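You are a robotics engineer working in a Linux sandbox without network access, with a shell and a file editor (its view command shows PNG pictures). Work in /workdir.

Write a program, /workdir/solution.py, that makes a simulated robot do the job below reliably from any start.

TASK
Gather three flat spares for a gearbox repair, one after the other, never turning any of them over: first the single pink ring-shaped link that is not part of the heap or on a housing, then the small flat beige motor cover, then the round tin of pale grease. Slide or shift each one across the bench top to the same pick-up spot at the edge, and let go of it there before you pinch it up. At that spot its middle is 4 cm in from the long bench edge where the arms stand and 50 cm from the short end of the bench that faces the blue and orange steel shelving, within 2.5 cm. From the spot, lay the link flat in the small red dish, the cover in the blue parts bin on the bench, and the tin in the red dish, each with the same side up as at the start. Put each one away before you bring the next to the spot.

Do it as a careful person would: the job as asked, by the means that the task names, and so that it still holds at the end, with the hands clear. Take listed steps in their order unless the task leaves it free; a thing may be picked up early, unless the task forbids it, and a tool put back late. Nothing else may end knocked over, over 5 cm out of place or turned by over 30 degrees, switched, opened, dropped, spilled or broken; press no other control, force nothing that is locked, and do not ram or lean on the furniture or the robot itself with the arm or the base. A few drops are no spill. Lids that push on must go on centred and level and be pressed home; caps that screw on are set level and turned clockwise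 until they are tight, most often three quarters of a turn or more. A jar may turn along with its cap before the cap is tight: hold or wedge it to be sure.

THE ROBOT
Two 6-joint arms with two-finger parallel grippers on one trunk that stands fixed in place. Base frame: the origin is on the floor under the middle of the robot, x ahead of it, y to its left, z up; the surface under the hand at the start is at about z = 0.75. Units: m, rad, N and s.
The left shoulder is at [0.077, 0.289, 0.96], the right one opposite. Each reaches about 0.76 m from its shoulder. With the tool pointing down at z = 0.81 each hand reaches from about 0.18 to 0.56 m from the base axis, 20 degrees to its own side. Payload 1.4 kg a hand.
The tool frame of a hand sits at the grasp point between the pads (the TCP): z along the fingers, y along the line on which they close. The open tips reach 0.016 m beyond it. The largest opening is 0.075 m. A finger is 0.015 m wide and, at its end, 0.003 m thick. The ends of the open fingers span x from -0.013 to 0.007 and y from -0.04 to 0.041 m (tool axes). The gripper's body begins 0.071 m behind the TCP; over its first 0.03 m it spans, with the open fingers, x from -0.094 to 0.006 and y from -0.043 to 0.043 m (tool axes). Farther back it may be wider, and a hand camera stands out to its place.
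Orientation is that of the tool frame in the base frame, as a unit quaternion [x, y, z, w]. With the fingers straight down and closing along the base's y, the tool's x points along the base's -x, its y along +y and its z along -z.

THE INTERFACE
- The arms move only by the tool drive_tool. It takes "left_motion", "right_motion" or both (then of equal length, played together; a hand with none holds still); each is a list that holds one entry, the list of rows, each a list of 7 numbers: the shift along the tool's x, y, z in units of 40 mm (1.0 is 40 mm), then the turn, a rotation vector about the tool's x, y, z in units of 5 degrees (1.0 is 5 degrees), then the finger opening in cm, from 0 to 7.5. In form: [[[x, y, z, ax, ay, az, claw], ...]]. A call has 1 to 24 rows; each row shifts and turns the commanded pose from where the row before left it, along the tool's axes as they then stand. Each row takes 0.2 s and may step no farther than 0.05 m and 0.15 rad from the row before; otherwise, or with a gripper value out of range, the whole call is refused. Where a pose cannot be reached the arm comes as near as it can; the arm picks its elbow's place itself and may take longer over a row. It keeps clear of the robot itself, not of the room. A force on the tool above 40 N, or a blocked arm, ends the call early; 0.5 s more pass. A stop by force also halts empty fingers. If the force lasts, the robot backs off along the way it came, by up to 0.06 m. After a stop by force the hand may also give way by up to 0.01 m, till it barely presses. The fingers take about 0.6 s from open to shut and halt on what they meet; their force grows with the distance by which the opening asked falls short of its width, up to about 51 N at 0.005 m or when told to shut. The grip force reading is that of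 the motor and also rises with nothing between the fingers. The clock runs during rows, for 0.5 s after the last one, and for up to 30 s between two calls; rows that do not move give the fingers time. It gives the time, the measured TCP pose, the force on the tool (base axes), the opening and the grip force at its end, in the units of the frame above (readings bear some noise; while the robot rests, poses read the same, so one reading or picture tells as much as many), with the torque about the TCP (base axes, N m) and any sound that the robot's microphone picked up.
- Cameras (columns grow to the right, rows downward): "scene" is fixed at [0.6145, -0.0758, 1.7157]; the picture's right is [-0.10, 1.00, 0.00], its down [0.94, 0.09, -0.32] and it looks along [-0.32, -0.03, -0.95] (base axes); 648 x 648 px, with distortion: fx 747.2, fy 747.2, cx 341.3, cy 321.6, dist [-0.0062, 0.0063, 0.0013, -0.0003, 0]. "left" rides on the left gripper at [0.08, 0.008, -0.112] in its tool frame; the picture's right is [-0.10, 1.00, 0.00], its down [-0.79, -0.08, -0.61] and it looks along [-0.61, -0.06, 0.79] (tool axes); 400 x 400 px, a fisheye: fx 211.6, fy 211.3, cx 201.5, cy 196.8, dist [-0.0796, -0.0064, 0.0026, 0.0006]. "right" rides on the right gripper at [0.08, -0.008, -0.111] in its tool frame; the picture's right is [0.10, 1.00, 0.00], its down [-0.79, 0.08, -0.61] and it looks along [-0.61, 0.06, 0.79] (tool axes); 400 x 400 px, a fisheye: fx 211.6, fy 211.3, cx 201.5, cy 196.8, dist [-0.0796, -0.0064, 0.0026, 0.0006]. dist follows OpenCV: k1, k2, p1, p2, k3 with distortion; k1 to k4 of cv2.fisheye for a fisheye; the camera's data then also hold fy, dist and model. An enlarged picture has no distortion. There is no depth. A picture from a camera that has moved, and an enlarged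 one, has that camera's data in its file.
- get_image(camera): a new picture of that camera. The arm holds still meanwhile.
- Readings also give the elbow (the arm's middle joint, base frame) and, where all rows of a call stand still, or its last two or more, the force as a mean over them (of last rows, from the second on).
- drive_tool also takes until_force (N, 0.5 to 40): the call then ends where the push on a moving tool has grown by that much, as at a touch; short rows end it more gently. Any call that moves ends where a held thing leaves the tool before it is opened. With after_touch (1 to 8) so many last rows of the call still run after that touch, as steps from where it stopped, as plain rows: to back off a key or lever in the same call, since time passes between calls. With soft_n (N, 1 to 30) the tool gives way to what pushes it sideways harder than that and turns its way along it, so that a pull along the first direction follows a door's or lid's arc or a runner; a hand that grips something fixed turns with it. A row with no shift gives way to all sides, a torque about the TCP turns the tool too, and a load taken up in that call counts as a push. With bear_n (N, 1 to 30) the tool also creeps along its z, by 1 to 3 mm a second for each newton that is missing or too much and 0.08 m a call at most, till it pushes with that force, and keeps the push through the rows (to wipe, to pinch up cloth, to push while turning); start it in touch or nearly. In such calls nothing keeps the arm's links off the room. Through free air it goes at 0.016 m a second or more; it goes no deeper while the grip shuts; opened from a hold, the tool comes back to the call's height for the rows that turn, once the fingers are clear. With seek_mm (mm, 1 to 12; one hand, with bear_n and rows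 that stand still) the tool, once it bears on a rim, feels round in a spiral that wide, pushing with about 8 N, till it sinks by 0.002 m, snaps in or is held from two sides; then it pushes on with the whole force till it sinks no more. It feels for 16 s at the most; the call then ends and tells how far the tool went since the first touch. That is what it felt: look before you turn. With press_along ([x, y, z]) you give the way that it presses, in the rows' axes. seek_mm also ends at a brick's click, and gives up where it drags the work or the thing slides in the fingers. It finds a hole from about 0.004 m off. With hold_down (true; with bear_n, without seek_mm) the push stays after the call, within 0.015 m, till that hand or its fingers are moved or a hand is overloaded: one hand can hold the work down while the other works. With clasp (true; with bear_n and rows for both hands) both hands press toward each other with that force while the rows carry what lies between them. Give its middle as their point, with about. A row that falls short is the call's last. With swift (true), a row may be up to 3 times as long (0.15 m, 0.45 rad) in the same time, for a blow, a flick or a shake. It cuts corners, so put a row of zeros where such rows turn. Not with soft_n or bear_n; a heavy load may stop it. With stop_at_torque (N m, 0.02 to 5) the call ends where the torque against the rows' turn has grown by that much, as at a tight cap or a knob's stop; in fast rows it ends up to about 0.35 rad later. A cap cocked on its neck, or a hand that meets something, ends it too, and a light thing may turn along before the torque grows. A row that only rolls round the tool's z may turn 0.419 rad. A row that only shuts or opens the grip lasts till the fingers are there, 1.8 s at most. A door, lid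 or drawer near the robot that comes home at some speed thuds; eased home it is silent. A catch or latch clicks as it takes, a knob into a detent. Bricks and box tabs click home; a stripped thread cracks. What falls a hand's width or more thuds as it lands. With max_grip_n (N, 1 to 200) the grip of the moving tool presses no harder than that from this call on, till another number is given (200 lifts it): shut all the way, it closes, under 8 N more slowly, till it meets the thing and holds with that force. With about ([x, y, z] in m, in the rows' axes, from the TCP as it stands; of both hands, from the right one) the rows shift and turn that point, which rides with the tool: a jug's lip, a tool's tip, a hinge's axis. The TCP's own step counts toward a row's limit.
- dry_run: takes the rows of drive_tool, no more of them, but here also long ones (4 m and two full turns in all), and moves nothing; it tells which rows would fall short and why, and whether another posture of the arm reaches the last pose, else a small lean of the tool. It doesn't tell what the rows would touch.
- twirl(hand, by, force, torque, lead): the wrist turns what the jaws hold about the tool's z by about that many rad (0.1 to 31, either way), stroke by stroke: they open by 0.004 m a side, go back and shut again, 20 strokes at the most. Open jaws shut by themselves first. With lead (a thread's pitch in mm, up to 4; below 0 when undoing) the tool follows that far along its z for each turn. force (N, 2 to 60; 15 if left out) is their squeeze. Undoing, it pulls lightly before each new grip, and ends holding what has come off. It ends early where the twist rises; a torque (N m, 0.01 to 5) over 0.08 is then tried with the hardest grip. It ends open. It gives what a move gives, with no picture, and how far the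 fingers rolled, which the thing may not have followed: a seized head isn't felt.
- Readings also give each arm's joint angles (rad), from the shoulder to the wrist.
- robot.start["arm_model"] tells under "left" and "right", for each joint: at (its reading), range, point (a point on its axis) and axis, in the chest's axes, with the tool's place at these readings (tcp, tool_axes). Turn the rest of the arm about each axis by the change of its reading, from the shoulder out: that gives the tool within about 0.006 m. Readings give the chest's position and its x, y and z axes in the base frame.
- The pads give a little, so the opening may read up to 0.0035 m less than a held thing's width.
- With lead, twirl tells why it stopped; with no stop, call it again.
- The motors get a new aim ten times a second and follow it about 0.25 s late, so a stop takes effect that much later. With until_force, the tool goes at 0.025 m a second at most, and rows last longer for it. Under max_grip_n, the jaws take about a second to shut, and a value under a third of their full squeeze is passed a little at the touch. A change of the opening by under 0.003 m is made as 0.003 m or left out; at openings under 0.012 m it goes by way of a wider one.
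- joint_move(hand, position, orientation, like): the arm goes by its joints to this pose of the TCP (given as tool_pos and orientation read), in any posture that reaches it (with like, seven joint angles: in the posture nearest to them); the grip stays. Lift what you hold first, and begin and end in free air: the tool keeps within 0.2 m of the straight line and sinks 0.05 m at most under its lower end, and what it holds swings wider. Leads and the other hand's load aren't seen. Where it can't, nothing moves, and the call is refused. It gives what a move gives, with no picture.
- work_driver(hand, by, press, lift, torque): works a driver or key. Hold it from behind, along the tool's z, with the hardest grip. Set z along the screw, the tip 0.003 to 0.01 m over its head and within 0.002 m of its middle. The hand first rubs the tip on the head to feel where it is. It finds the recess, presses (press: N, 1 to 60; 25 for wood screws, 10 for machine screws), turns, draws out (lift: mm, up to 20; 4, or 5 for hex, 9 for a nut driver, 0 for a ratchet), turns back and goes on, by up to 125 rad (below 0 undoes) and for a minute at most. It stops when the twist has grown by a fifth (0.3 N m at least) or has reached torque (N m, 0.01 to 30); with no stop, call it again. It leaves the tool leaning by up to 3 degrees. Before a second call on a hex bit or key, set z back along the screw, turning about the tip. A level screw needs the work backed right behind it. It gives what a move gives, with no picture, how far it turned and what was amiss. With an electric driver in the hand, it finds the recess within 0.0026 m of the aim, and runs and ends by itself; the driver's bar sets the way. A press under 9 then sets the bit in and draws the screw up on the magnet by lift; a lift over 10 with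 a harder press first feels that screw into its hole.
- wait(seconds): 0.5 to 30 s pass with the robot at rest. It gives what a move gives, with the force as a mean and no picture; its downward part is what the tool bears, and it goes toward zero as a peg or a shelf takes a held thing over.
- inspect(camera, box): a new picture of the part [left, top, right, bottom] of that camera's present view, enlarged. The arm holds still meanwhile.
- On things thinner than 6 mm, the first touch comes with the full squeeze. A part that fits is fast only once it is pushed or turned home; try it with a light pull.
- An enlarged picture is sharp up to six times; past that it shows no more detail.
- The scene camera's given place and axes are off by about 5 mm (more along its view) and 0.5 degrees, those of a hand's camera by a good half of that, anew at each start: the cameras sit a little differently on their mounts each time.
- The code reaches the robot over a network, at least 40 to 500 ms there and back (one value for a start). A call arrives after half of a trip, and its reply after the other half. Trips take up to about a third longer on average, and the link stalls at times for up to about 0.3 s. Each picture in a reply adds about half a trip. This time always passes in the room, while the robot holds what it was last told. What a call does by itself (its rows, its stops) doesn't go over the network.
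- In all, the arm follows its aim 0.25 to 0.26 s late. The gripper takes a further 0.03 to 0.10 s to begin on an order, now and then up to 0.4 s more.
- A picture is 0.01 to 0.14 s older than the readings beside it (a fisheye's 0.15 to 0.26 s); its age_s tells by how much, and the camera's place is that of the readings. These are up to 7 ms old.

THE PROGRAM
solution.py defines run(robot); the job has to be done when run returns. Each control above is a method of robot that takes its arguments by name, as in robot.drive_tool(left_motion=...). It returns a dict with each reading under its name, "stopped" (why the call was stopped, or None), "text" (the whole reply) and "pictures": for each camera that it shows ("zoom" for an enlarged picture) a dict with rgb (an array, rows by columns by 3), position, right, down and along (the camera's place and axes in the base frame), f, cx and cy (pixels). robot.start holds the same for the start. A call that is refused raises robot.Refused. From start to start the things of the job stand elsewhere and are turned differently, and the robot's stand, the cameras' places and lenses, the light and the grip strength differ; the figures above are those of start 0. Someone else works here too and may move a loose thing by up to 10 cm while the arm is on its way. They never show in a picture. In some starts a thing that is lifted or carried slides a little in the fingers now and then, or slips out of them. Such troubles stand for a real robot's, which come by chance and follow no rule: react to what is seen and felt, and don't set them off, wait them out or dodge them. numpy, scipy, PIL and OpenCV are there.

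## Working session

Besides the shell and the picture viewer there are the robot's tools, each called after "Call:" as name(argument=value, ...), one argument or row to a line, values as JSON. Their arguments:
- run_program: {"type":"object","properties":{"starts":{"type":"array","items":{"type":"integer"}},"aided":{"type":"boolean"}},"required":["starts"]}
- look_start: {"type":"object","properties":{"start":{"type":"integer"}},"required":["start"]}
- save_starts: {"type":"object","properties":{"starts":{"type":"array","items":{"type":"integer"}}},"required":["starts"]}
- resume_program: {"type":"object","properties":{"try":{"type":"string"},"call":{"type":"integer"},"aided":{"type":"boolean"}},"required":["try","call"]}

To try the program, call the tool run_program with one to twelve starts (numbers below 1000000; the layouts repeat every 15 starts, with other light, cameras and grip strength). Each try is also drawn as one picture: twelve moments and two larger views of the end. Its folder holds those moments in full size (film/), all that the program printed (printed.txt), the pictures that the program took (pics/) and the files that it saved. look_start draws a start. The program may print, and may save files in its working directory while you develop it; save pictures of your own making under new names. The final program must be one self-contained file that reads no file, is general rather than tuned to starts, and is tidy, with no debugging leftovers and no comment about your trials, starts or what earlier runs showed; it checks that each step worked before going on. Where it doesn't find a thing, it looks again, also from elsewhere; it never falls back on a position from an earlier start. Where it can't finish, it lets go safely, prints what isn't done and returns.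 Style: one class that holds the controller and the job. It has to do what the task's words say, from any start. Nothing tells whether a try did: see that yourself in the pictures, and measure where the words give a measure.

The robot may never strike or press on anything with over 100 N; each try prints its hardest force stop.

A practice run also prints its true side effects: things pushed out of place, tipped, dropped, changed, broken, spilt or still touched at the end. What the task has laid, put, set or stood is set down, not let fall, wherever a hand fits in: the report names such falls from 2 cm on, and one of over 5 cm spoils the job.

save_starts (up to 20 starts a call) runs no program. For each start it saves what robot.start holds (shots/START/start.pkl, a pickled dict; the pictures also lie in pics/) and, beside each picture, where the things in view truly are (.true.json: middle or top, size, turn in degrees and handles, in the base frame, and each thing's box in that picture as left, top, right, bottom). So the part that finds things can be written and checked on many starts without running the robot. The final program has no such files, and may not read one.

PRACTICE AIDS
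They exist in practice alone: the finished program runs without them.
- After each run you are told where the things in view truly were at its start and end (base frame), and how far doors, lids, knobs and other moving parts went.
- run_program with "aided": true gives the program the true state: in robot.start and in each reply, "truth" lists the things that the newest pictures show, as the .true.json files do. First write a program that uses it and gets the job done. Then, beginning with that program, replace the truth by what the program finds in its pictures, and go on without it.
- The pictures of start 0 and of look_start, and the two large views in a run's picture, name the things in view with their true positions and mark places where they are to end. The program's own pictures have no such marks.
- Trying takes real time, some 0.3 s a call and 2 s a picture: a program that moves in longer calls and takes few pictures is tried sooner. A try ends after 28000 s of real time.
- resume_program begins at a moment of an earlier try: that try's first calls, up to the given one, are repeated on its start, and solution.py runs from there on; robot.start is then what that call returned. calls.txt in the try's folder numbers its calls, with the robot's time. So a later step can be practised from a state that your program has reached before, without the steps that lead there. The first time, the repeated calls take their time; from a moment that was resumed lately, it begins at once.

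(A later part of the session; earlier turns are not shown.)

View /workdir/view/a.png

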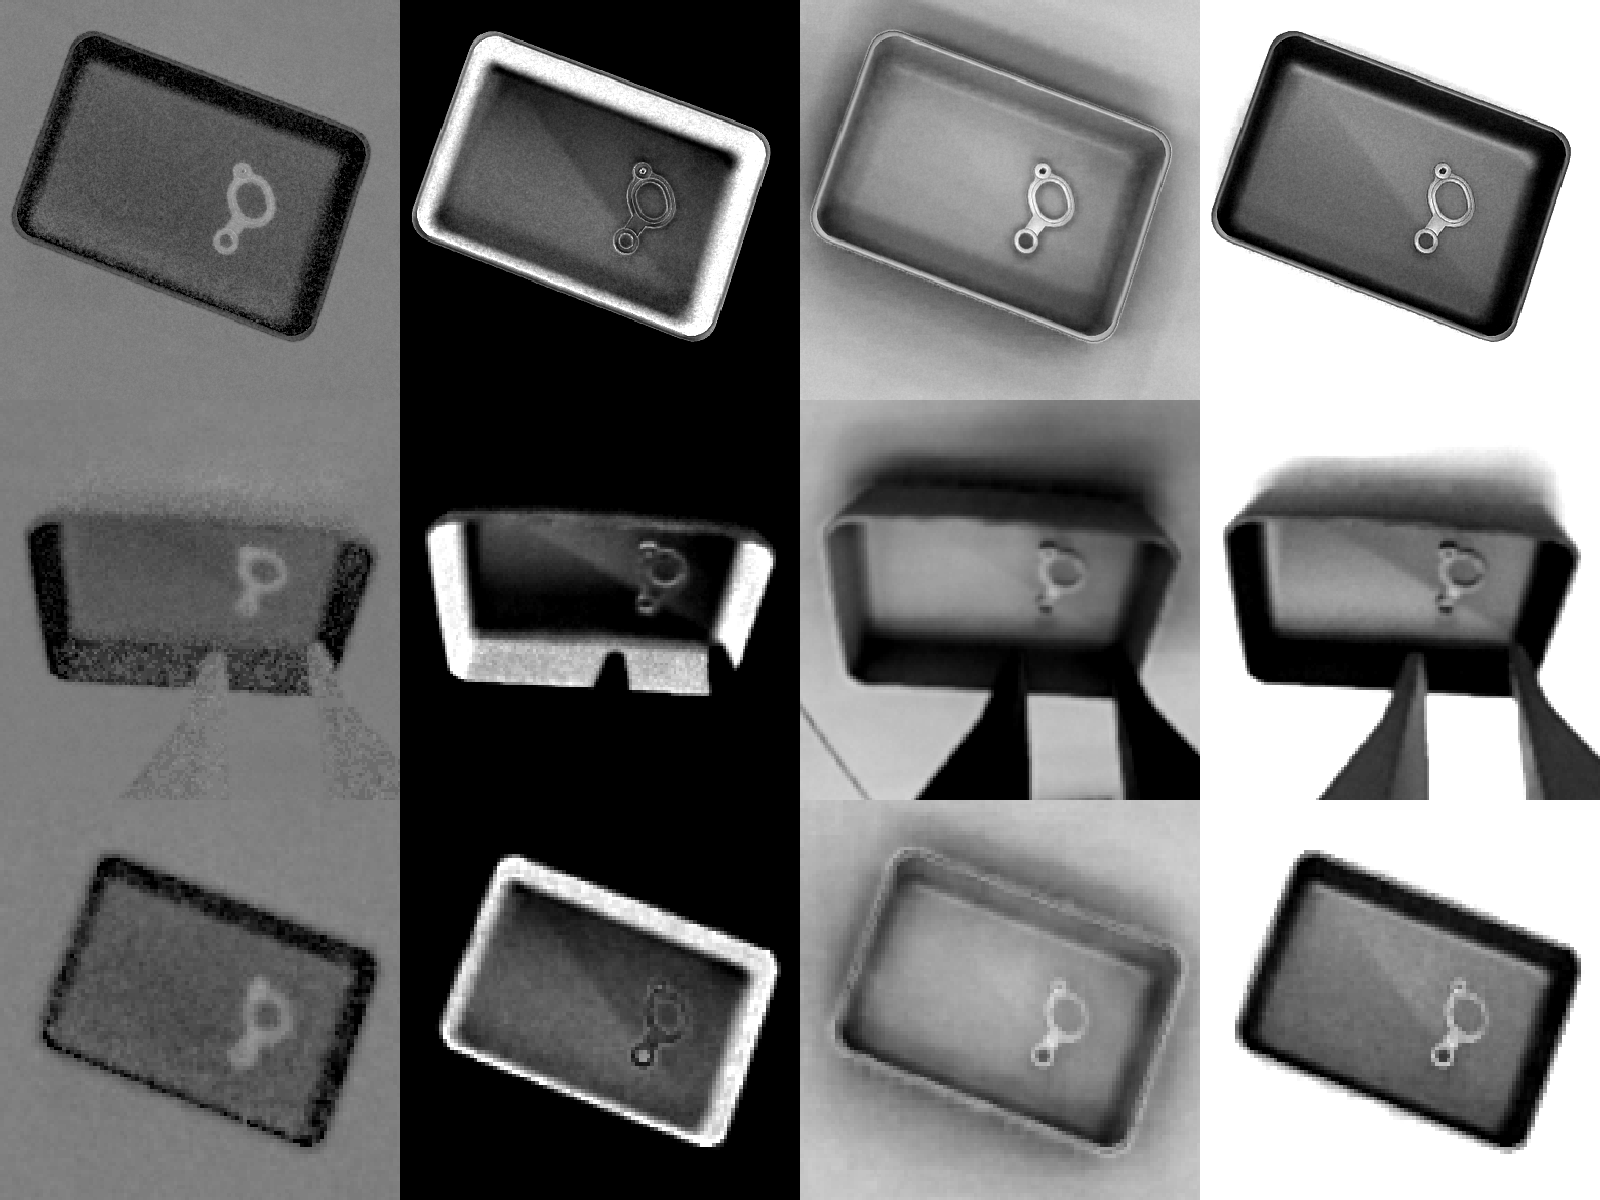

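```bash
cd /workdir && cat build.sh && wc -l p1_geometry.py p2_vision.py p3_job.py dev_tail.py && cat p1_geometry.py
```

```text
#!/bin/bash
cd /workdir
cat p1_geometry.py <(echo) p2_vision.py <(echo) p3_job.py > lib.py
if [ "$1" = final ]; then cp lib.py solution.py; else cat lib.py dev_tail.py > solution.py; fi
python -c "import ast;ast.parse(open('solution.py').read())" && wc -l solution.py
  273 p1_geometry.py
  338 p2_vision.py
  511 p3_job.py
   68 dev_tail.py
 1190 total
"""Gather a link, a motor cover and a grease tin by way of a pick-up spot at the bench edge.

The scene camera maps the bench. Each hand camera is fitted to that map, which tells where the
fingertips truly are. All positions are in the frame of that map.

A place (of a thing) is [x, y, z of its foot, yaw, side], where side is -1 for the mirror image.
A pose (of a hand) is [x, y, z of the fingertips, yaw, lean]. The hand's own axes are: toward the
heels of the wedge-shaped fingers, along the closing line, and up. A positive lean lifts the heels.
"""
import itertools
from types import SimpleNamespace

import cv2
import numpy as np
from scipy import ndimage
from scipy.optimize import least_squares
from scipy.spatial.transform import Rotation

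# The job
ORDER = (("link", "dish"), ("cover", "bin"), ("tin", "dish"))
SPOT_FROM_EDGE = 0.04
SPOT_FROM_END = 0.50
SPOT_TOLERANCE = 0.009
STEPS_PER_SPARE = 12

# The robot and its bench; the shelving stands off the bench's end on the robot's right
BENCH_Z = 0.75
TRAVEL_Z = BENCH_Z + 0.105
FLOOR_THICKNESS = 0.004
WALL_THICKNESS = 0.003
SIDES = {"left": 1, "right": -1}
PLATE_FRONT, PLATE_TOP = 0.17, 0.895
TIP_IN_TOOL = np.array([0.0015, 0.0, 0.016])
TIP_CORNER_IN_TOOL = np.array([0.0066, 0.0, 0.0157])
TIP_HALF_WIDTH, TIP_THICKNESS = 0.0055, 0.0035
HAND_TO_TOOL = np.diag([-1.0, 1.0, -1.0])
FULL_OPENING = 0.075
RELEASE_OPENING = 0.007
MAX_ROWS, MAX_SHIFT, MAX_TURN = 24, 0.045, 0.14
MAX_LAG = 0.016

# Poses of the left hand; the right hand takes their mirror images
PARK_POSE = np.array([0.25, 0.45, 0.985, 0.0, 0.0])
LOOK_POSES = np.array([[0.29, 0.33, 0.93, 0.0, 0.0], [0.31, 0.18, 0.91, -0.3, 0.0], [0.38, 0.02, 0.91, -0.4, 0.2]])

# Planning
LEANS = np.radians([-20, -10, 0, 6, 12, 17, 22, 28])
YAWS = np.radians(np.arange(-180, 180, 15))
SKEWS = np.radians([0, -11, 11, -22, 22])
HOVER = 0.035
CARRY_ROOM = 0.018
RISK_LIMIT = 9.0

# Seeing: the errors (shift, turn) of a hand's pose before and after calibration, and the overlap of a sure find
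RAW_ERROR, FINE_ERROR = (0.02, 0.08), (0.003, 0.014)
SURE = 0.72


def rounded_box(length, width, radius, z, centre=(0.0, 0.0)):
    """Points round a level rectangle with rounded corners."""
    corners = []
    for quarter, sign in enumerate(((1, 1), (-1, 1), (-1, -1), (1, -1))):
        angle = (np.linspace(0, 1, 7) + quarter) * np.pi / 2
        middle = np.add(centre, np.multiply(sign, [length / 2 - radius, width / 2 - radius]))
        corners.append(middle + radius * np.c_[np.cos(angle), np.sin(angle)])
    flat = np.vstack(corners)
    return np.c_[flat, np.full(len(flat), z)]


def disc(radius, z, centre=(0.0, 0.0)):
    return rounded_box(2 * radius, 2 * radius, radius, z, centre)


# size, foot, radius and height give a thing's bulk; body holds the corners of its coloured part.
# A spare is pinched across its width, hold ahead of its middle, with the tips at tip_height.
THINGS = {
    "dish": SimpleNamespace(
        size=(0.100, 0.070), foot=(0.086, 0.056), radius=0.007, height=0.025, hollow=True,
        body=np.vstack([rounded_box(0.0995, 0.0695, 0.006, 0.025), rounded_box(0.086, 0.056, 0.006, 0)])),
    "bin": SimpleNamespace(
        size=(0.200, 0.150), foot=(0.192, 0.142), radius=0.007, height=0.075, hollow=True,
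        body=np.vstack([rounded_box(0.199, 0.149, 0.006, 0.075), rounded_box(0.191, 0.141, 0.006, 0)])),
    "link": SimpleNamespace(
        size=(0.030, 0.0166), foot=(0.030, 0.0166), radius=0.004, height=0.003, hollow=False,
        body=np.vstack([disc(0.0039, 0.0015, (-0.0109, 0.0044)), disc(0.0027, 0.0015, (0.0121, 0.0056)),
                        disc(0.0074, 0.0015, (0.0030, -0.0009)), disc(0.0074, 0.0015, (0.0052, 0.0007))]),
        hold=0.004, tip_height=0.0, opening=0.028, grip=15, lean_cost=12.0),
    "cover": SimpleNamespace(
        size=(0.056, 0.036), foot=(0.056, 0.036), radius=0.004, height=0.012, hollow=False,
        body=np.vstack([rounded_box(0.052, 0.035, 0.002, z) for z in (0.0045, 0.012)]),
        hold=0.0, tip_height=0.003, opening=0.052, grip=20, lean_cost=2.0),
    "tin": SimpleNamespace(
        size=(0.042, 0.042), foot=(0.042, 0.042), radius=0.021, height=0.020, hollow=False,
        body=disc(0.020, 0.0194),
        hold=0.0, tip_height=0.008, opening=0.056, grip=20, lean_cost=2.0),
}


# ---------------------------------------------------------------- geometry

def wrap(angle):
    return (angle + np.pi) % (2 * np.pi) - np.pi


def heading(yaw):
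    return np.stack([np.cos(yaw), np.sin(yaw)], axis=-1)


def distance(a, b):
    """The level distance between two points, places or poses."""
    return float(np.hypot(a[0] - b[0], a[1] - b[1]))


def at_height(pose, z):
    return np.r_[pose[:2], z, pose[3:]]


def raised(pose, by):
    return at_height(pose, pose[2] + by)


def put(points, place):
    """Points of a thing, from its own frame to the map."""
    cos, sin = heading(place[3])
    return (points * [1, place[4], 1]) @ np.array([[cos, sin, 0], [-sin, cos, 0], [0, 0, 1]]) + place[:3]


def hand_axes(poses):
    """The hand's axes as matrix columns, for one pose or many."""
    return Rotation.from_euler("ZY", np.asarray(poses)[..., 3:5] * [1, -1]).as_matrix()


def hand_points(gap):
    """Points that outline the fingers, the gripper's body and its camera, in the hand's axes."""
    points = []
    for up in (0, 0.005, 0.010, 0.015, 0.021, 0.028, 0.036, 0.045, 0.055, 0.066, 0.082):
        heel = np.interp(up, (0, 0.045, 0.057, 0.066), (TIP_HALF_WIDTH, 0.048, 0.064, 0.096))
        thickness = np.interp(up, (0, 0.027, 0.066, 0.082), (0.003, 0.0075, 0.029, 0.034))
        for ahead in np.linspace(-TIP_HALF_WIDTH, heel, 2 + int(heel / 0.012)):
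            for across in (gap / 2, gap / 2 + thickness):
                points += [(ahead, across, up), (ahead, -across, up)]
    points += itertools.product(np.linspace(-0.006, 0.096, 7), np.linspace(-0.047, 0.047, 7), (0.082,))
    points += itertools.product((-0.112, -0.094, -0.075), (-0.026, 0.026), (0.122, 0.145))
    return np.array(points)


def in_hand(pose, place):
    """A place as seen from the fingertips, in level axes that turn with the hand."""
    cos, sin = heading(pose[3])
    x, y, z = place[:3] - pose[:3]
    return np.array([x * cos + y * sin, y * cos - x * sin, z, place[3] - pose[3], place[4]])


def under_hand(pose, held):
    """The place of a held spare; the reverse of in_hand."""
    return np.r_[put(held[None, :3], np.r_[pose[:4], 1])[0], pose[3] + held[3], held[4]]


def load_outline(poses, name, held):
    """For each pose, points that cover the foot of a held spare."""
    thing = THINGS[name]
    rim = rounded_box(*thing.size, thing.radius, 0)[::2]
    foot = np.vstack([rim, (rim + np.roll(rim, 1, axis=0)) / 2, rim[::2] / 2, np.zeros(3)])
    return poses[:, None, :3] + put(foot, held) @ hand_axes(poses * [1, 1, 1, 1, 0]).transpose(0, 2, 1)


def outline(poses, name, gap, held):
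    """For each pose, points that outline the hand and the spare that it holds, if any."""
    points = poses[:, None, :3] + hand_points(gap) @ hand_axes(poses).transpose(0, 2, 1)
    return points if held is None else np.concatenate([points, load_outline(poses, name, held)], axis=1)


def box_distance(points, place, half_length, half_width, radius):
    """The level distance from a rounded rectangle at a place; below zero inside."""
    cos, sin = heading(place[3])
    x, y = points[..., 0] - place[0], points[..., 1] - place[1]
    along = np.abs(x * cos + y * sin) - half_length + radius
    across = np.abs(y * cos - x * sin) - half_width + radius
    return prism_distance(along, across) - radius


def prism_distance(beside, above):
    return np.hypot(np.maximum(beside, 0), np.maximum(above, 0)) + np.minimum(np.maximum(beside, above), 0)


def lies_in(points, container, place):
    thing = THINGS[container]
    return box_distance(np.asarray(points), place, thing.size[0] / 2, thing.size[1] / 2, thing.radius) < 0


def room_for(poses, points, places):
    """For each pose, the distance of its points from the nearest thing or container wall; below zero within."""
    room = np.full(len(poses), 0.05)
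    for name, place in places.items():
        thing = THINGS[name]
        near = np.linalg.norm(poses[:, :2] - place[:2], axis=1) < thing.size[0] + 0.1
        low = points[near][:, points[..., 2].min(axis=0) < place[2] + thing.height + 0.03]
        if low.size:
            up = low[..., 2] - place[2]
            inside = (lies_in(poses[near], name, place) & thing.hollow)[:, None]
            share = np.where(inside, np.clip(up / thing.height, 0, 1), 1)
            halves = [(foot + (top - foot) * share) / 2 for foot, top in zip(thing.foot, thing.size)]
            beside = box_distance(low, place, *halves, thing.radius)
            beside = np.where(inside, -beside - WALL_THICKNESS, beside)
            room[near] = np.minimum(room[near], prism_distance(beside, up - thing.height).min(axis=1))
    return room


def has_moved(name, place, other, by):
    """Whether two places of a thing differ by more than a distance, at its middle or by a turn at its ends."""
    symmetry = {"link": 1, "tin": 0}.get(name, 2)
    turn = abs(wrap(symmetry * (place[3] - other[3]))) / max(symmetry, 1)
    return max(distance(place, other), turn * THINGS[name].size[0] / 2) > by


def pinch_pose(name, place, yaw, lean):
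    """The hand's pose for pinching a spare that lies at a place."""
    thing = THINGS[name]
    z = place[2] + thing.tip_height + TIP_HALF_WIDTH * abs(np.sin(lean))
    return np.r_[place[:2] + thing.hold * heading(place[3]), z, yaw, lean]


def poses_over(points, yaws, lean, held):
    """The hand's poses, at each of the yaws, that bring the foot of a held spare to each of the points."""
    offsets = np.array([put(held[None, :3], np.array([0, 0, 0, yaw, 1]))[0] for yaw in yaws])
    tips = (np.atleast_2d(points)[:, None] - offsets).reshape(-1, 3)
    return np.c_[tips, np.resize(yaws, len(tips)), np.full(len(tips), lean)]


def between(start, end, step):
    """Evenly spaced poses after start, up to end; a turn counts as much as a shift at 0.12 m."""
    change = end - start
    count = int(max(np.linalg.norm(change[:3]), 0.12 * np.linalg.norm(change[3:])) / step) + 1
    return start + np.outer(np.arange(1, count + 1) / count, change)


def shortfall(value, wanted, unit):
    """A cost that grows as a value falls short of what is wanted."""
    return (np.maximum(wanted - value, 0) / unit) ** 2


def arm_shape(model, chest):
    """The lengths that decide an arm's reach, from its joint model."""
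    points, axes = np.array(model["point"]), np.array(model["axis"])
    wrist = points[6] + axes[6] * ((points[5] - points[6]) @ axes[6])
    in_tool = np.array(model["tool_axes"]) @ (wrist - model["tcp"]) - TIP_IN_TOOL
    return SimpleNamespace(
        base=points[0, :2] + chest[:2],
        shoulder=(distance(points[1], points[0]), points[1, 2] + chest[2]),
        length=np.linalg.norm(points[3] - points[1]) + np.linalg.norm(points[4] - points[3]),
        wrist=HAND_TO_TOOL @ in_tool,
        wrist_link=np.linalg.norm(wrist - points[4]))


def stretch_and_roll(arm, poses):
    """For each pose: the share of its full length to which an arm stretches, and the roll of its wrist."""
    shape, axes = arm.shape, arm.turn.T @ hand_axes(poses)
    wrist = poses[:, :3] - arm.shift + axes @ shape.wrist
    outward = wrist[:, :2] - shape.base
    radius = np.linalg.norm(outward, axis=1)
    tilt = np.arctan2((axes[:, :2, 2] * outward).sum(axis=1) / radius, axes[:, 2, 2])
    span = np.hypot(radius + shape.wrist_link * np.sin(tilt) - shape.shoulder[0],
                    wrist[:, 2] + shape.wrist_link * np.cos(tilt) - shape.shoulder[1])
    yaws = poses[:, 3] - np.arctan2(arm.turn[1, 0], arm.turn[0, 0])
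    return span / shape.length, yaws - np.arctan2(outward[:, 1], outward[:, 0])


def strain(arm, poses):
    """For each pose, a cost for coming near the arm's limits, there or on the way up from there."""
    stretch, roll = stretch_and_roll(arm, poses)
    above = stretch_and_roll(arm, np.maximum(poses, [-np.inf, -np.inf, TRAVEL_Z, -np.inf, -np.inf]))[0]
    return (shortfall(1 - stretch, 0.07, 0.02) + shortfall(1 - above, 0.04, 0.015)
            + shortfall(-np.abs(roll), -np.radians(92), np.radians(7)))
```

```bash
cd /workdir && cat p2_vision.py
```

```text
# ---------------------------------------------------------------- pictures

def make_view(picture):
    """A picture with its lens, its pose and its colours measured against the bench top's."""
    view = SimpleNamespace(
        position=np.array(picture["position"], float),
        axes=Rotation.from_matrix(np.column_stack([picture[k] for k in ("right", "down", "along")])).as_matrix(),
        focal=np.array([picture["f"], picture.get("fy", picture["f"])], float),
        centre=np.array([picture["cx"], picture["cy"]], float) - 0.5,
        fisheye=picture.get("model") == "fisheye",
        dist=np.array(picture.get("dist", np.zeros(5)), float))
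    colour = np.log(np.asarray(picture["rgb"], np.float32) + 4)
    colour -= bench_colour(view, colour)
    view.red, view.blue = colour[..., 0] - colour[..., 1], colour[..., 2] - colour[..., 1]
    view.light, view.white = np.exp(colour.max(axis=2)), np.exp(colour.min(axis=2))
    view.tint = np.hypot(view.red, view.blue)
    view.dark = (view.tint < 0.22) & (view.light < 0.42)
    return view


def bench_colour(view, colour):
    """The typical logarithmic colour of the well-lit bench top in a picture."""
    rows, columns = np.mgrid[2:colour.shape[0]:5, 2:colour.shape[1]:5].reshape(2, -1)
    hits = on_level(view, np.c_[columns, rows], BENCH_Z)
    near = (hits[:, 0] > 0.2) & (hits[:, 0] < 0.75) & (np.abs(hits[:, 1]) < 0.5)
    samples = colour[rows, columns][near if near.sum() > 100 else slice(None)]
    white = np.zeros(3, np.float32)
    for spread in (0.38, 0.12):
        plain = samples[np.ptp(samples - white, axis=1) < spread]
        if len(plain) < 20:
            break
        white = np.median(plain[plain[:, 1] >= np.percentile(plain[:, 1], 60)], axis=0)
    return white


def project(view, points):
    """The pixels at which points of the map appear."""
    local = (np.atleast_2d(points) - view.position) @ view.axes
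    if view.fisheye:
        radius = np.hypot(local[:, 0], local[:, 1]) + 1e-12
        angle = np.arctan2(radius, local[:, 2])
        bent = angle * np.polyval([*view.dist[::-1], 1], angle ** 2)
        flat = local[:, :2] * (bent / radius)[:, None]
    else:
        flat = cv2.projectPoints(local, np.zeros(3), np.zeros(3), np.eye(3), view.dist)[0][:, 0]
    return flat * view.focal + view.centre


def rays(view, pixels):
    """Unit directions in the map through pixels."""
    if len(pixels) == 0:
        return np.zeros((0, 3))
    flat = (np.asarray(pixels, float) - view.centre) / view.focal
    if view.fisheye:
        angle = bent = np.hypot(flat[:, 0], flat[:, 1]) + 1e-12
        for _ in range(12):
            angle = bent / np.polyval([*view.dist[::-1], 1], np.minimum(angle, 1.6) ** 2)
        local = np.c_[flat * (np.sin(angle) / bent)[:, None], np.cos(angle)]
    else:
        local = np.c_[cv2.undistortPoints(flat[:, None], np.eye(3), view.dist)[:, 0], np.ones(len(flat))]
    return local / np.linalg.norm(local, axis=1, keepdims=True) @ view.axes.T


def on_level(view, pixels, z):
    """Where the rays through pixels meet a level; far off for those that do not."""
    directions = rays(view, pixels)
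    return view.position + directions * ((z - view.position[2]) / np.minimum(directions[:, 2], -1e-3))[:, None]


def move_view(view, pivot, shift, turn):
    view.position, view.axes = pivot + shift + turn @ (view.position - pivot), turn @ view.axes


def box_round(view, point, half):
    """The square part of a picture that shows what lies within a distance of a point."""
    limits = np.array(view.light.shape[::-1]) - 1
    reach = min(half * view.focal[0] / np.linalg.norm(point - view.position), limits.min() / 2)
    middle = np.clip(project(view, point)[0], reach, limits - reach)
    return [int(value) for value in (*(middle - reach), *(middle + reach))]


def sample(image, pixels, beyond):
    return ndimage.map_coordinates(image, [pixels[:, 1], pixels[:, 0]], order=1, cval=beyond, output=float)


def hull_of(corners, eye):
    """Those corners of a convex body that make its outline as seen from above, in order."""
    offsets = corners - eye
    return corners[cv2.convexHull(np.float32(offsets[:, :2] / offsets[:, 2:]), returnPoints=False)[:, 0]]


def miss_angles(corners, eye, directions):
    """By what angle each ray passes a convex body; below zero where it hits."""
    offsets = hull_of(corners, eye) - eye
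    normals = np.cross(offsets, np.roll(offsets, 1, axis=0))
    lengths = np.linalg.norm(normals, axis=1)
    normals = normals[lengths > 1e-9] / lengths[lengths > 1e-9, None]
    normals *= -np.sign(normals @ offsets.mean(axis=0))[:, None]
    return (directions @ normals.T).max(axis=1)


def silhouette(view, name, place, margin=0):
    """The mask of the pixels that a thing at a place would cover, grown by a margin in pixels."""
    hull = hull_of(put(THINGS[name].body, place), view.position)
    border = np.linspace(hull, np.roll(hull, -1, axis=0), 4, endpoint=False, axis=1).reshape(-1, 3)
    pixels = np.clip(project(view, border), -2000, 2000)
    mask = cv2.fillPoly(np.zeros(view.light.shape, np.uint8), [np.int32(np.round(pixels * 16))], 1, shift=4)
    return cv2.dilate(mask, np.ones((2 * margin + 1,) * 2)) > 0


def colour_match(view, name, places):
    """An image that exceeds 1 where a pixel has the thing's colour."""
    red, blue = view.red, view.blue
    if name == "bin":
        return np.where(blue > 0.1, blue - red, 0) / 0.4
    if name in ("dish", "link"):
        redness = np.where(blue > -0.5 * red - 0.05, red, 0)
        if name == "dish":
            return redness / 0.33
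        if "dish" in places:
            redness[silhouette(view, "dish", places["dish"], 1)] = 0
        return redness / 0.18
    yellowness = np.where((blue < 0.03 - red) & (view.light > 0.3), red - blue, 0)
    if name == "cover":
        return yellowness / 0.27
    deep = cv2.dilate(cv2.erode(np.uint8(yellowness > 0.38), np.ones((3, 3))), np.ones((9, 9))) > 0
    return np.where(deep | (view.light < 0.6), 0, yellowness) / 0.12


def colour_blobs(view, name, places):
    """The patches of a thing's colour: each one's mask, and the part of its border that is in plain sight."""
    match = np.float32(colour_match(view, name, places))
    labels, _ = ndimage.label(match > 1, np.ones((3, 3)))
    unclear = cv2.dilate(np.uint8(view.dark), np.ones((5, 5)), borderType=cv2.BORDER_CONSTANT, borderValue=1)
    for label, (rows, columns) in enumerate(ndimage.find_objects(labels), 1):
        if np.count_nonzero(labels[rows, columns] == label) < 20:
            continue
        window = np.s_[max(rows.start - 2, 0):rows.stop + 2, max(columns.start - 2, 0):columns.stop + 2]
        own = np.where(np.isin(labels[window], (0, label)), np.minimum(match[window], 2), 0)
        fine = cv2.resize(np.float32(own), None, fx=4, fy=4, interpolation=cv2.INTER_LINEAR) > 1
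        contours = cv2.findContours(np.uint8(fine), cv2.RETR_EXTERNAL, cv2.CHAIN_APPROX_NONE)[0]
        if not contours:
            continue
        contour = max(contours, key=len)
        if name == "link":
            contour = cv2.convexHull(contour)
        border = (contour[:, 0] + 0.5) / 4 - 0.5 + [window[1].start, window[0].start]
        mask = cv2.fillPoly(np.zeros(match.shape, np.uint8), [np.int32(np.round(border * 16))], 1, shift=4) > 0
        plain = border[sample(unclear, border, 1) < 0.5]
        if len(plain) >= 6:
            yield SimpleNamespace(mask=mask, border=border, plain=plain[::1 + len(plain) // 80],
                                  solidity=np.mean(match[mask] > 1))


def fit_place(view, name, guess, pixels):
    """The place near a guess at which a thing's outline runs through the pixels, and the misfit in pixels."""
    directions = rays(view, pixels)

    def place_for(change):
        return guess + [change[0], change[1], 0, change[2], 0]

    def misfit(change):
        angles = miss_angles(put(THINGS[name].body, place_for(change)), view.position, directions)
        return np.r_[angles * view.focal[0], change * [30, 30, 1]]

    fit = least_squares(misfit, np.zeros(3), loss="soft_l1", x_scale=[0.005, 0.005, 0.2], max_nfev=25)
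    return place_for(fit.x * [1, 1, name != "tin"]), float(np.mean(np.abs(fit.fun[:-3])))


def overlap(view, name, place, blob):
    """How well a blob and a thing at a place cover each other, from 0 to 1, leaving out what is hidden."""
    expected = silhouette(view, name, place)
    seen = np.count_nonzero(expected & blob.mask)
    if seen < 0.4 * np.count_nonzero(expected):
        return 0.0
    return seen / np.count_nonzero(blob.mask | (expected & ~view.dark))


def container_at(point, places):
    """The name of the container that a point lies in, or None."""
    return next((name for name, place in places.items() if THINGS[name].hollow and lies_in(point, name, place)), None)


def find(view, name, places):
    """The blobs near the robot that may be a thing, each with the place that fits it and their overlap."""
    thing = THINGS[name]
    for blob in colour_blobs(view, name, places):
        flat = on_level(view, blob.border, BENCH_Z + thing.height)
        middle, sides, angle = cv2.minAreaRect(np.float32(flat[:, :2]))
        if not (0.15 < middle[0] < 0.8 and abs(middle[1]) < 0.5 and 0.6 < max(sides) / thing.size[0] < 1.7):
            continue
        if name == "link" and blob.solidity > 0.92:
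            continue
        yaw = np.radians(angle + 90 * (sides[0] < sides[1]))
        turns = {"link": (0, np.pi), "tin": (0,)}.get(name, (0, np.pi / 2))
        z = BENCH_Z + FLOOR_THICKNESS * bool(not thing.hollow and container_at(middle, places))
        fits = [fit_place(view, name, np.array([*middle, z, yaw + turn, side]), blob.plain)
                for turn in turns for side in ((1, -1) if name == "link" else (1,))]
        blob.place = min(fits, key=lambda fit: fit[1])[0]
        blob.overlap = overlap(view, name, blob.place, blob)
        yield blob


def border_near(view, name, places, margin):
    """The plain border of the blob that best covers the place where a thing is expected, or None."""
    expected = silhouette(view, name, places[name])
    zone = silhouette(view, name, places[name], margin)
    area = np.count_nonzero(expected)
    blobs = [blob for blob in colour_blobs(view, name, places)
             if 0.15 * area < np.count_nonzero(blob.mask & zone) and np.count_nonzero(blob.mask) < 2.2 * area]
    if not blobs:
        return None
    return max(blobs, key=lambda blob: np.count_nonzero(blob.mask & zone)).plain


def trace_edge(view, starts, way):
    """Pixels at which the bench top ends, going from each start along a way."""
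    shares = np.linspace(0, 1, int(np.linalg.norm(way) / 0.0005))
    pixels = []
    for start in starts:
        path = project(view, np.c_[start + np.outer(shares, way), np.full(len(shares), BENCH_Z)])
        run = np.r_[0, np.cumsum(np.linalg.norm(np.diff(path, axis=0), axis=1))]
        path = np.stack([np.interp(np.arange(0, run[-1], 0.5), run, axis) for axis in path.T], axis=1)
        if len(path) < 40:
            continue
        white = np.where(sample(view.tint, path, 1) < 0.3, sample(view.white, path, np.nan), np.nan)
        windows = np.lib.stride_tricks.sliding_window_view(white, 24)
        inner, outer = windows[:, :8].min(axis=1), windows[:, 13:].max(axis=1)
        drops = np.nonzero((inner > 0.6) & (outer < 0.84 * inner))[0]
        if len(drops):
            fall = windows[drops[0], 6:18]
            half = (fall[0] + fall.min()) / 2
            step = int(np.argmax(fall < half))
            past = (half - fall[step]) / max(fall[step - 1] - fall[step], 1e-6)
            index = drops[0] + 6 + step
            pixels.append(path[index] + past * (path[index - 1] - path[index]))
    return np.reshape(pixels, (-1, 2))


def in_line(along, across, max_slope, band):
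    """The mask of the points on the straight line that most of them keep to; empty if these are few."""
    best = np.zeros(len(along), bool)
    for i, j in itertools.combinations(range(0, len(along), 1 + len(along) // 60), 2):
        if abs(along[j] - along[i]) > 0.04:
            slope = (across[j] - across[i]) / (along[j] - along[i])
            close = np.abs(across - across[i] - slope * (along - along[i])) < band
            if abs(slope) < max_slope and close.sum() > best.sum():
                best = close
    return best & (best.sum() >= 8)


def long_edge_pixels(view):
    """Pixels on the straight bench edge at which the arms stand."""
    pixels = trace_edge(view, [(0.42, y) for y in np.arange(-0.46, 0.5, 0.012)], np.array([-0.28, 0]))
    pixels = pixels[np.abs(on_level(view, pixels, PLATE_TOP)[:, 0] - PLATE_FRONT) > 0.012]
    points = on_level(view, pixels, BENCH_Z)
    return pixels[in_line(points[:, 1], points[:, 0], 0.2, 0.003)]


def find_long_edge(views):
    """Two points of the bench edge at which the arms stand, or None."""
    points = np.vstack([on_level(view, long_edge_pixels(view), BENCH_Z) for view in views])
    points = points[in_line(points[:, 1], points[:, 0], 0.1, 0.004)]
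    if len(points) < 40:
        return None
    line = np.polyfit(points[:, 1], points[:, 0], 1)
    return np.array([[np.polyval(line, y), y, BENCH_Z] for y in (-0.3, 0.3)])


def edge_axes(edge):
    """Unit directions into the bench and along its long edge, to the left."""
    along = (edge[1] - edge[0])[:2] / distance(edge[1], edge[0])
    return np.array([along[1], -along[0]]), along


def find_corner(views, edge):
    """Where the long edge meets the short end on the robot's right, or None."""
    inward, along = edge_axes(edge)
    starts = [edge[0, :2] + inset * inward for inset in np.arange(0.02, 0.25, 0.008)]
    points = np.vstack([on_level(view, trace_edge(view, starts, -0.45 * along), BENCH_Z) for view in views])
    offsets = points[:, :2] - edge[0, :2]
    offsets = offsets[in_line(offsets @ inward, offsets @ along, 0.05, 0.006)]
    if len(offsets) < 18:
        return None
    return edge[0, :2] + along * np.mean(offsets @ along)


def fit_camera(view, pivot, bodies, edge, edge_pixels, spread):
    """The shift and the turn about a pivot that make a view agree with the map, and the misfits in pixels.

    bodies holds (corners, border pixels) by name; spread is the shift and the turn to be expected.
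    """
    sights = {name: (corners, rays(view, pixels)) for name, (corners, pixels) in bodies.items()}
    edge_rays = rays(view, edge_pixels)

    def misses(change):
        turn = Rotation.from_rotvec(change[3:]).as_matrix()
        eye = pivot + change[:3] + turn @ (view.position - pivot)
        angles = {name: miss_angles(corners, eye, directions @ turn.T) for name, (corners, directions) in sights.items()}
        if len(edge_rays):
            normal = np.cross(*(edge - eye))
            angles["edge"] = edge_rays @ turn.T @ normal / np.linalg.norm(normal)
        return {name: angle * view.focal[0] for name, angle in angles.items()}

    def misfit(change, scale):
        damped = [np.sign(miss) * scale * np.sqrt(np.log1p((miss / scale) ** 2) * 12 / max(len(miss), 30)) / 0.5
                  for miss in misses(change).values()]
        return np.concatenate([*damped, change / np.repeat(spread, 3)])

    change = np.zeros(6)
    for scale in (6.0, 2.0, 0.7):
        change = least_squares(misfit, change, args=(scale,), x_scale=np.repeat([0.005, 0.03], 3), max_nfev=20).x
    misfits = {name: float(np.median(np.abs(miss))) for name, miss in misses(change).items()}
    return change[:3], Rotation.from_rotvec(change[3:]).as_matrix(), misfits


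def camera_from_fingertips(view, tool_axes, gap):
    """The hand camera's position in its tool frame, from the two fingertips in its picture, or None."""
    labels, _ = ndimage.label(cv2.morphologyEx(np.uint8(view.dark), cv2.MORPH_OPEN, np.ones((3, 3))))
    rows, columns = np.nonzero(np.isin(labels, labels[-1][labels[-1] > 0]))
    if len(rows) < 100:
        return None
    directions = rays(view, np.c_[columns, rows]) @ tool_axes
    pitch = np.arctan2(directions[:, 0], directions[:, 2])
    across = directions[:, 1] / np.hypot(directions[:, 0], directions[:, 2])
    tips = []
    for finger in (across < 0, across > 0):
        if finger.sum() < 50:
            return None
        end = finger & (pitch > pitch[finger].max() - 0.006)
        tips.append((pitch[finger].max(), across[end].mean()))
    (pitch_a, across_a), (pitch_b, across_b) = tips
    if abs(pitch_a - pitch_b) > 0.015:
        return None
    reach, pitch = (gap + TIP_THICKNESS) / (across_b - across_a), (pitch_a + pitch_b) / 2
    return TIP_CORNER_IN_TOOL - reach * np.array([np.sin(pitch), (across_a + across_b) / 2, np.cos(pitch)])
```

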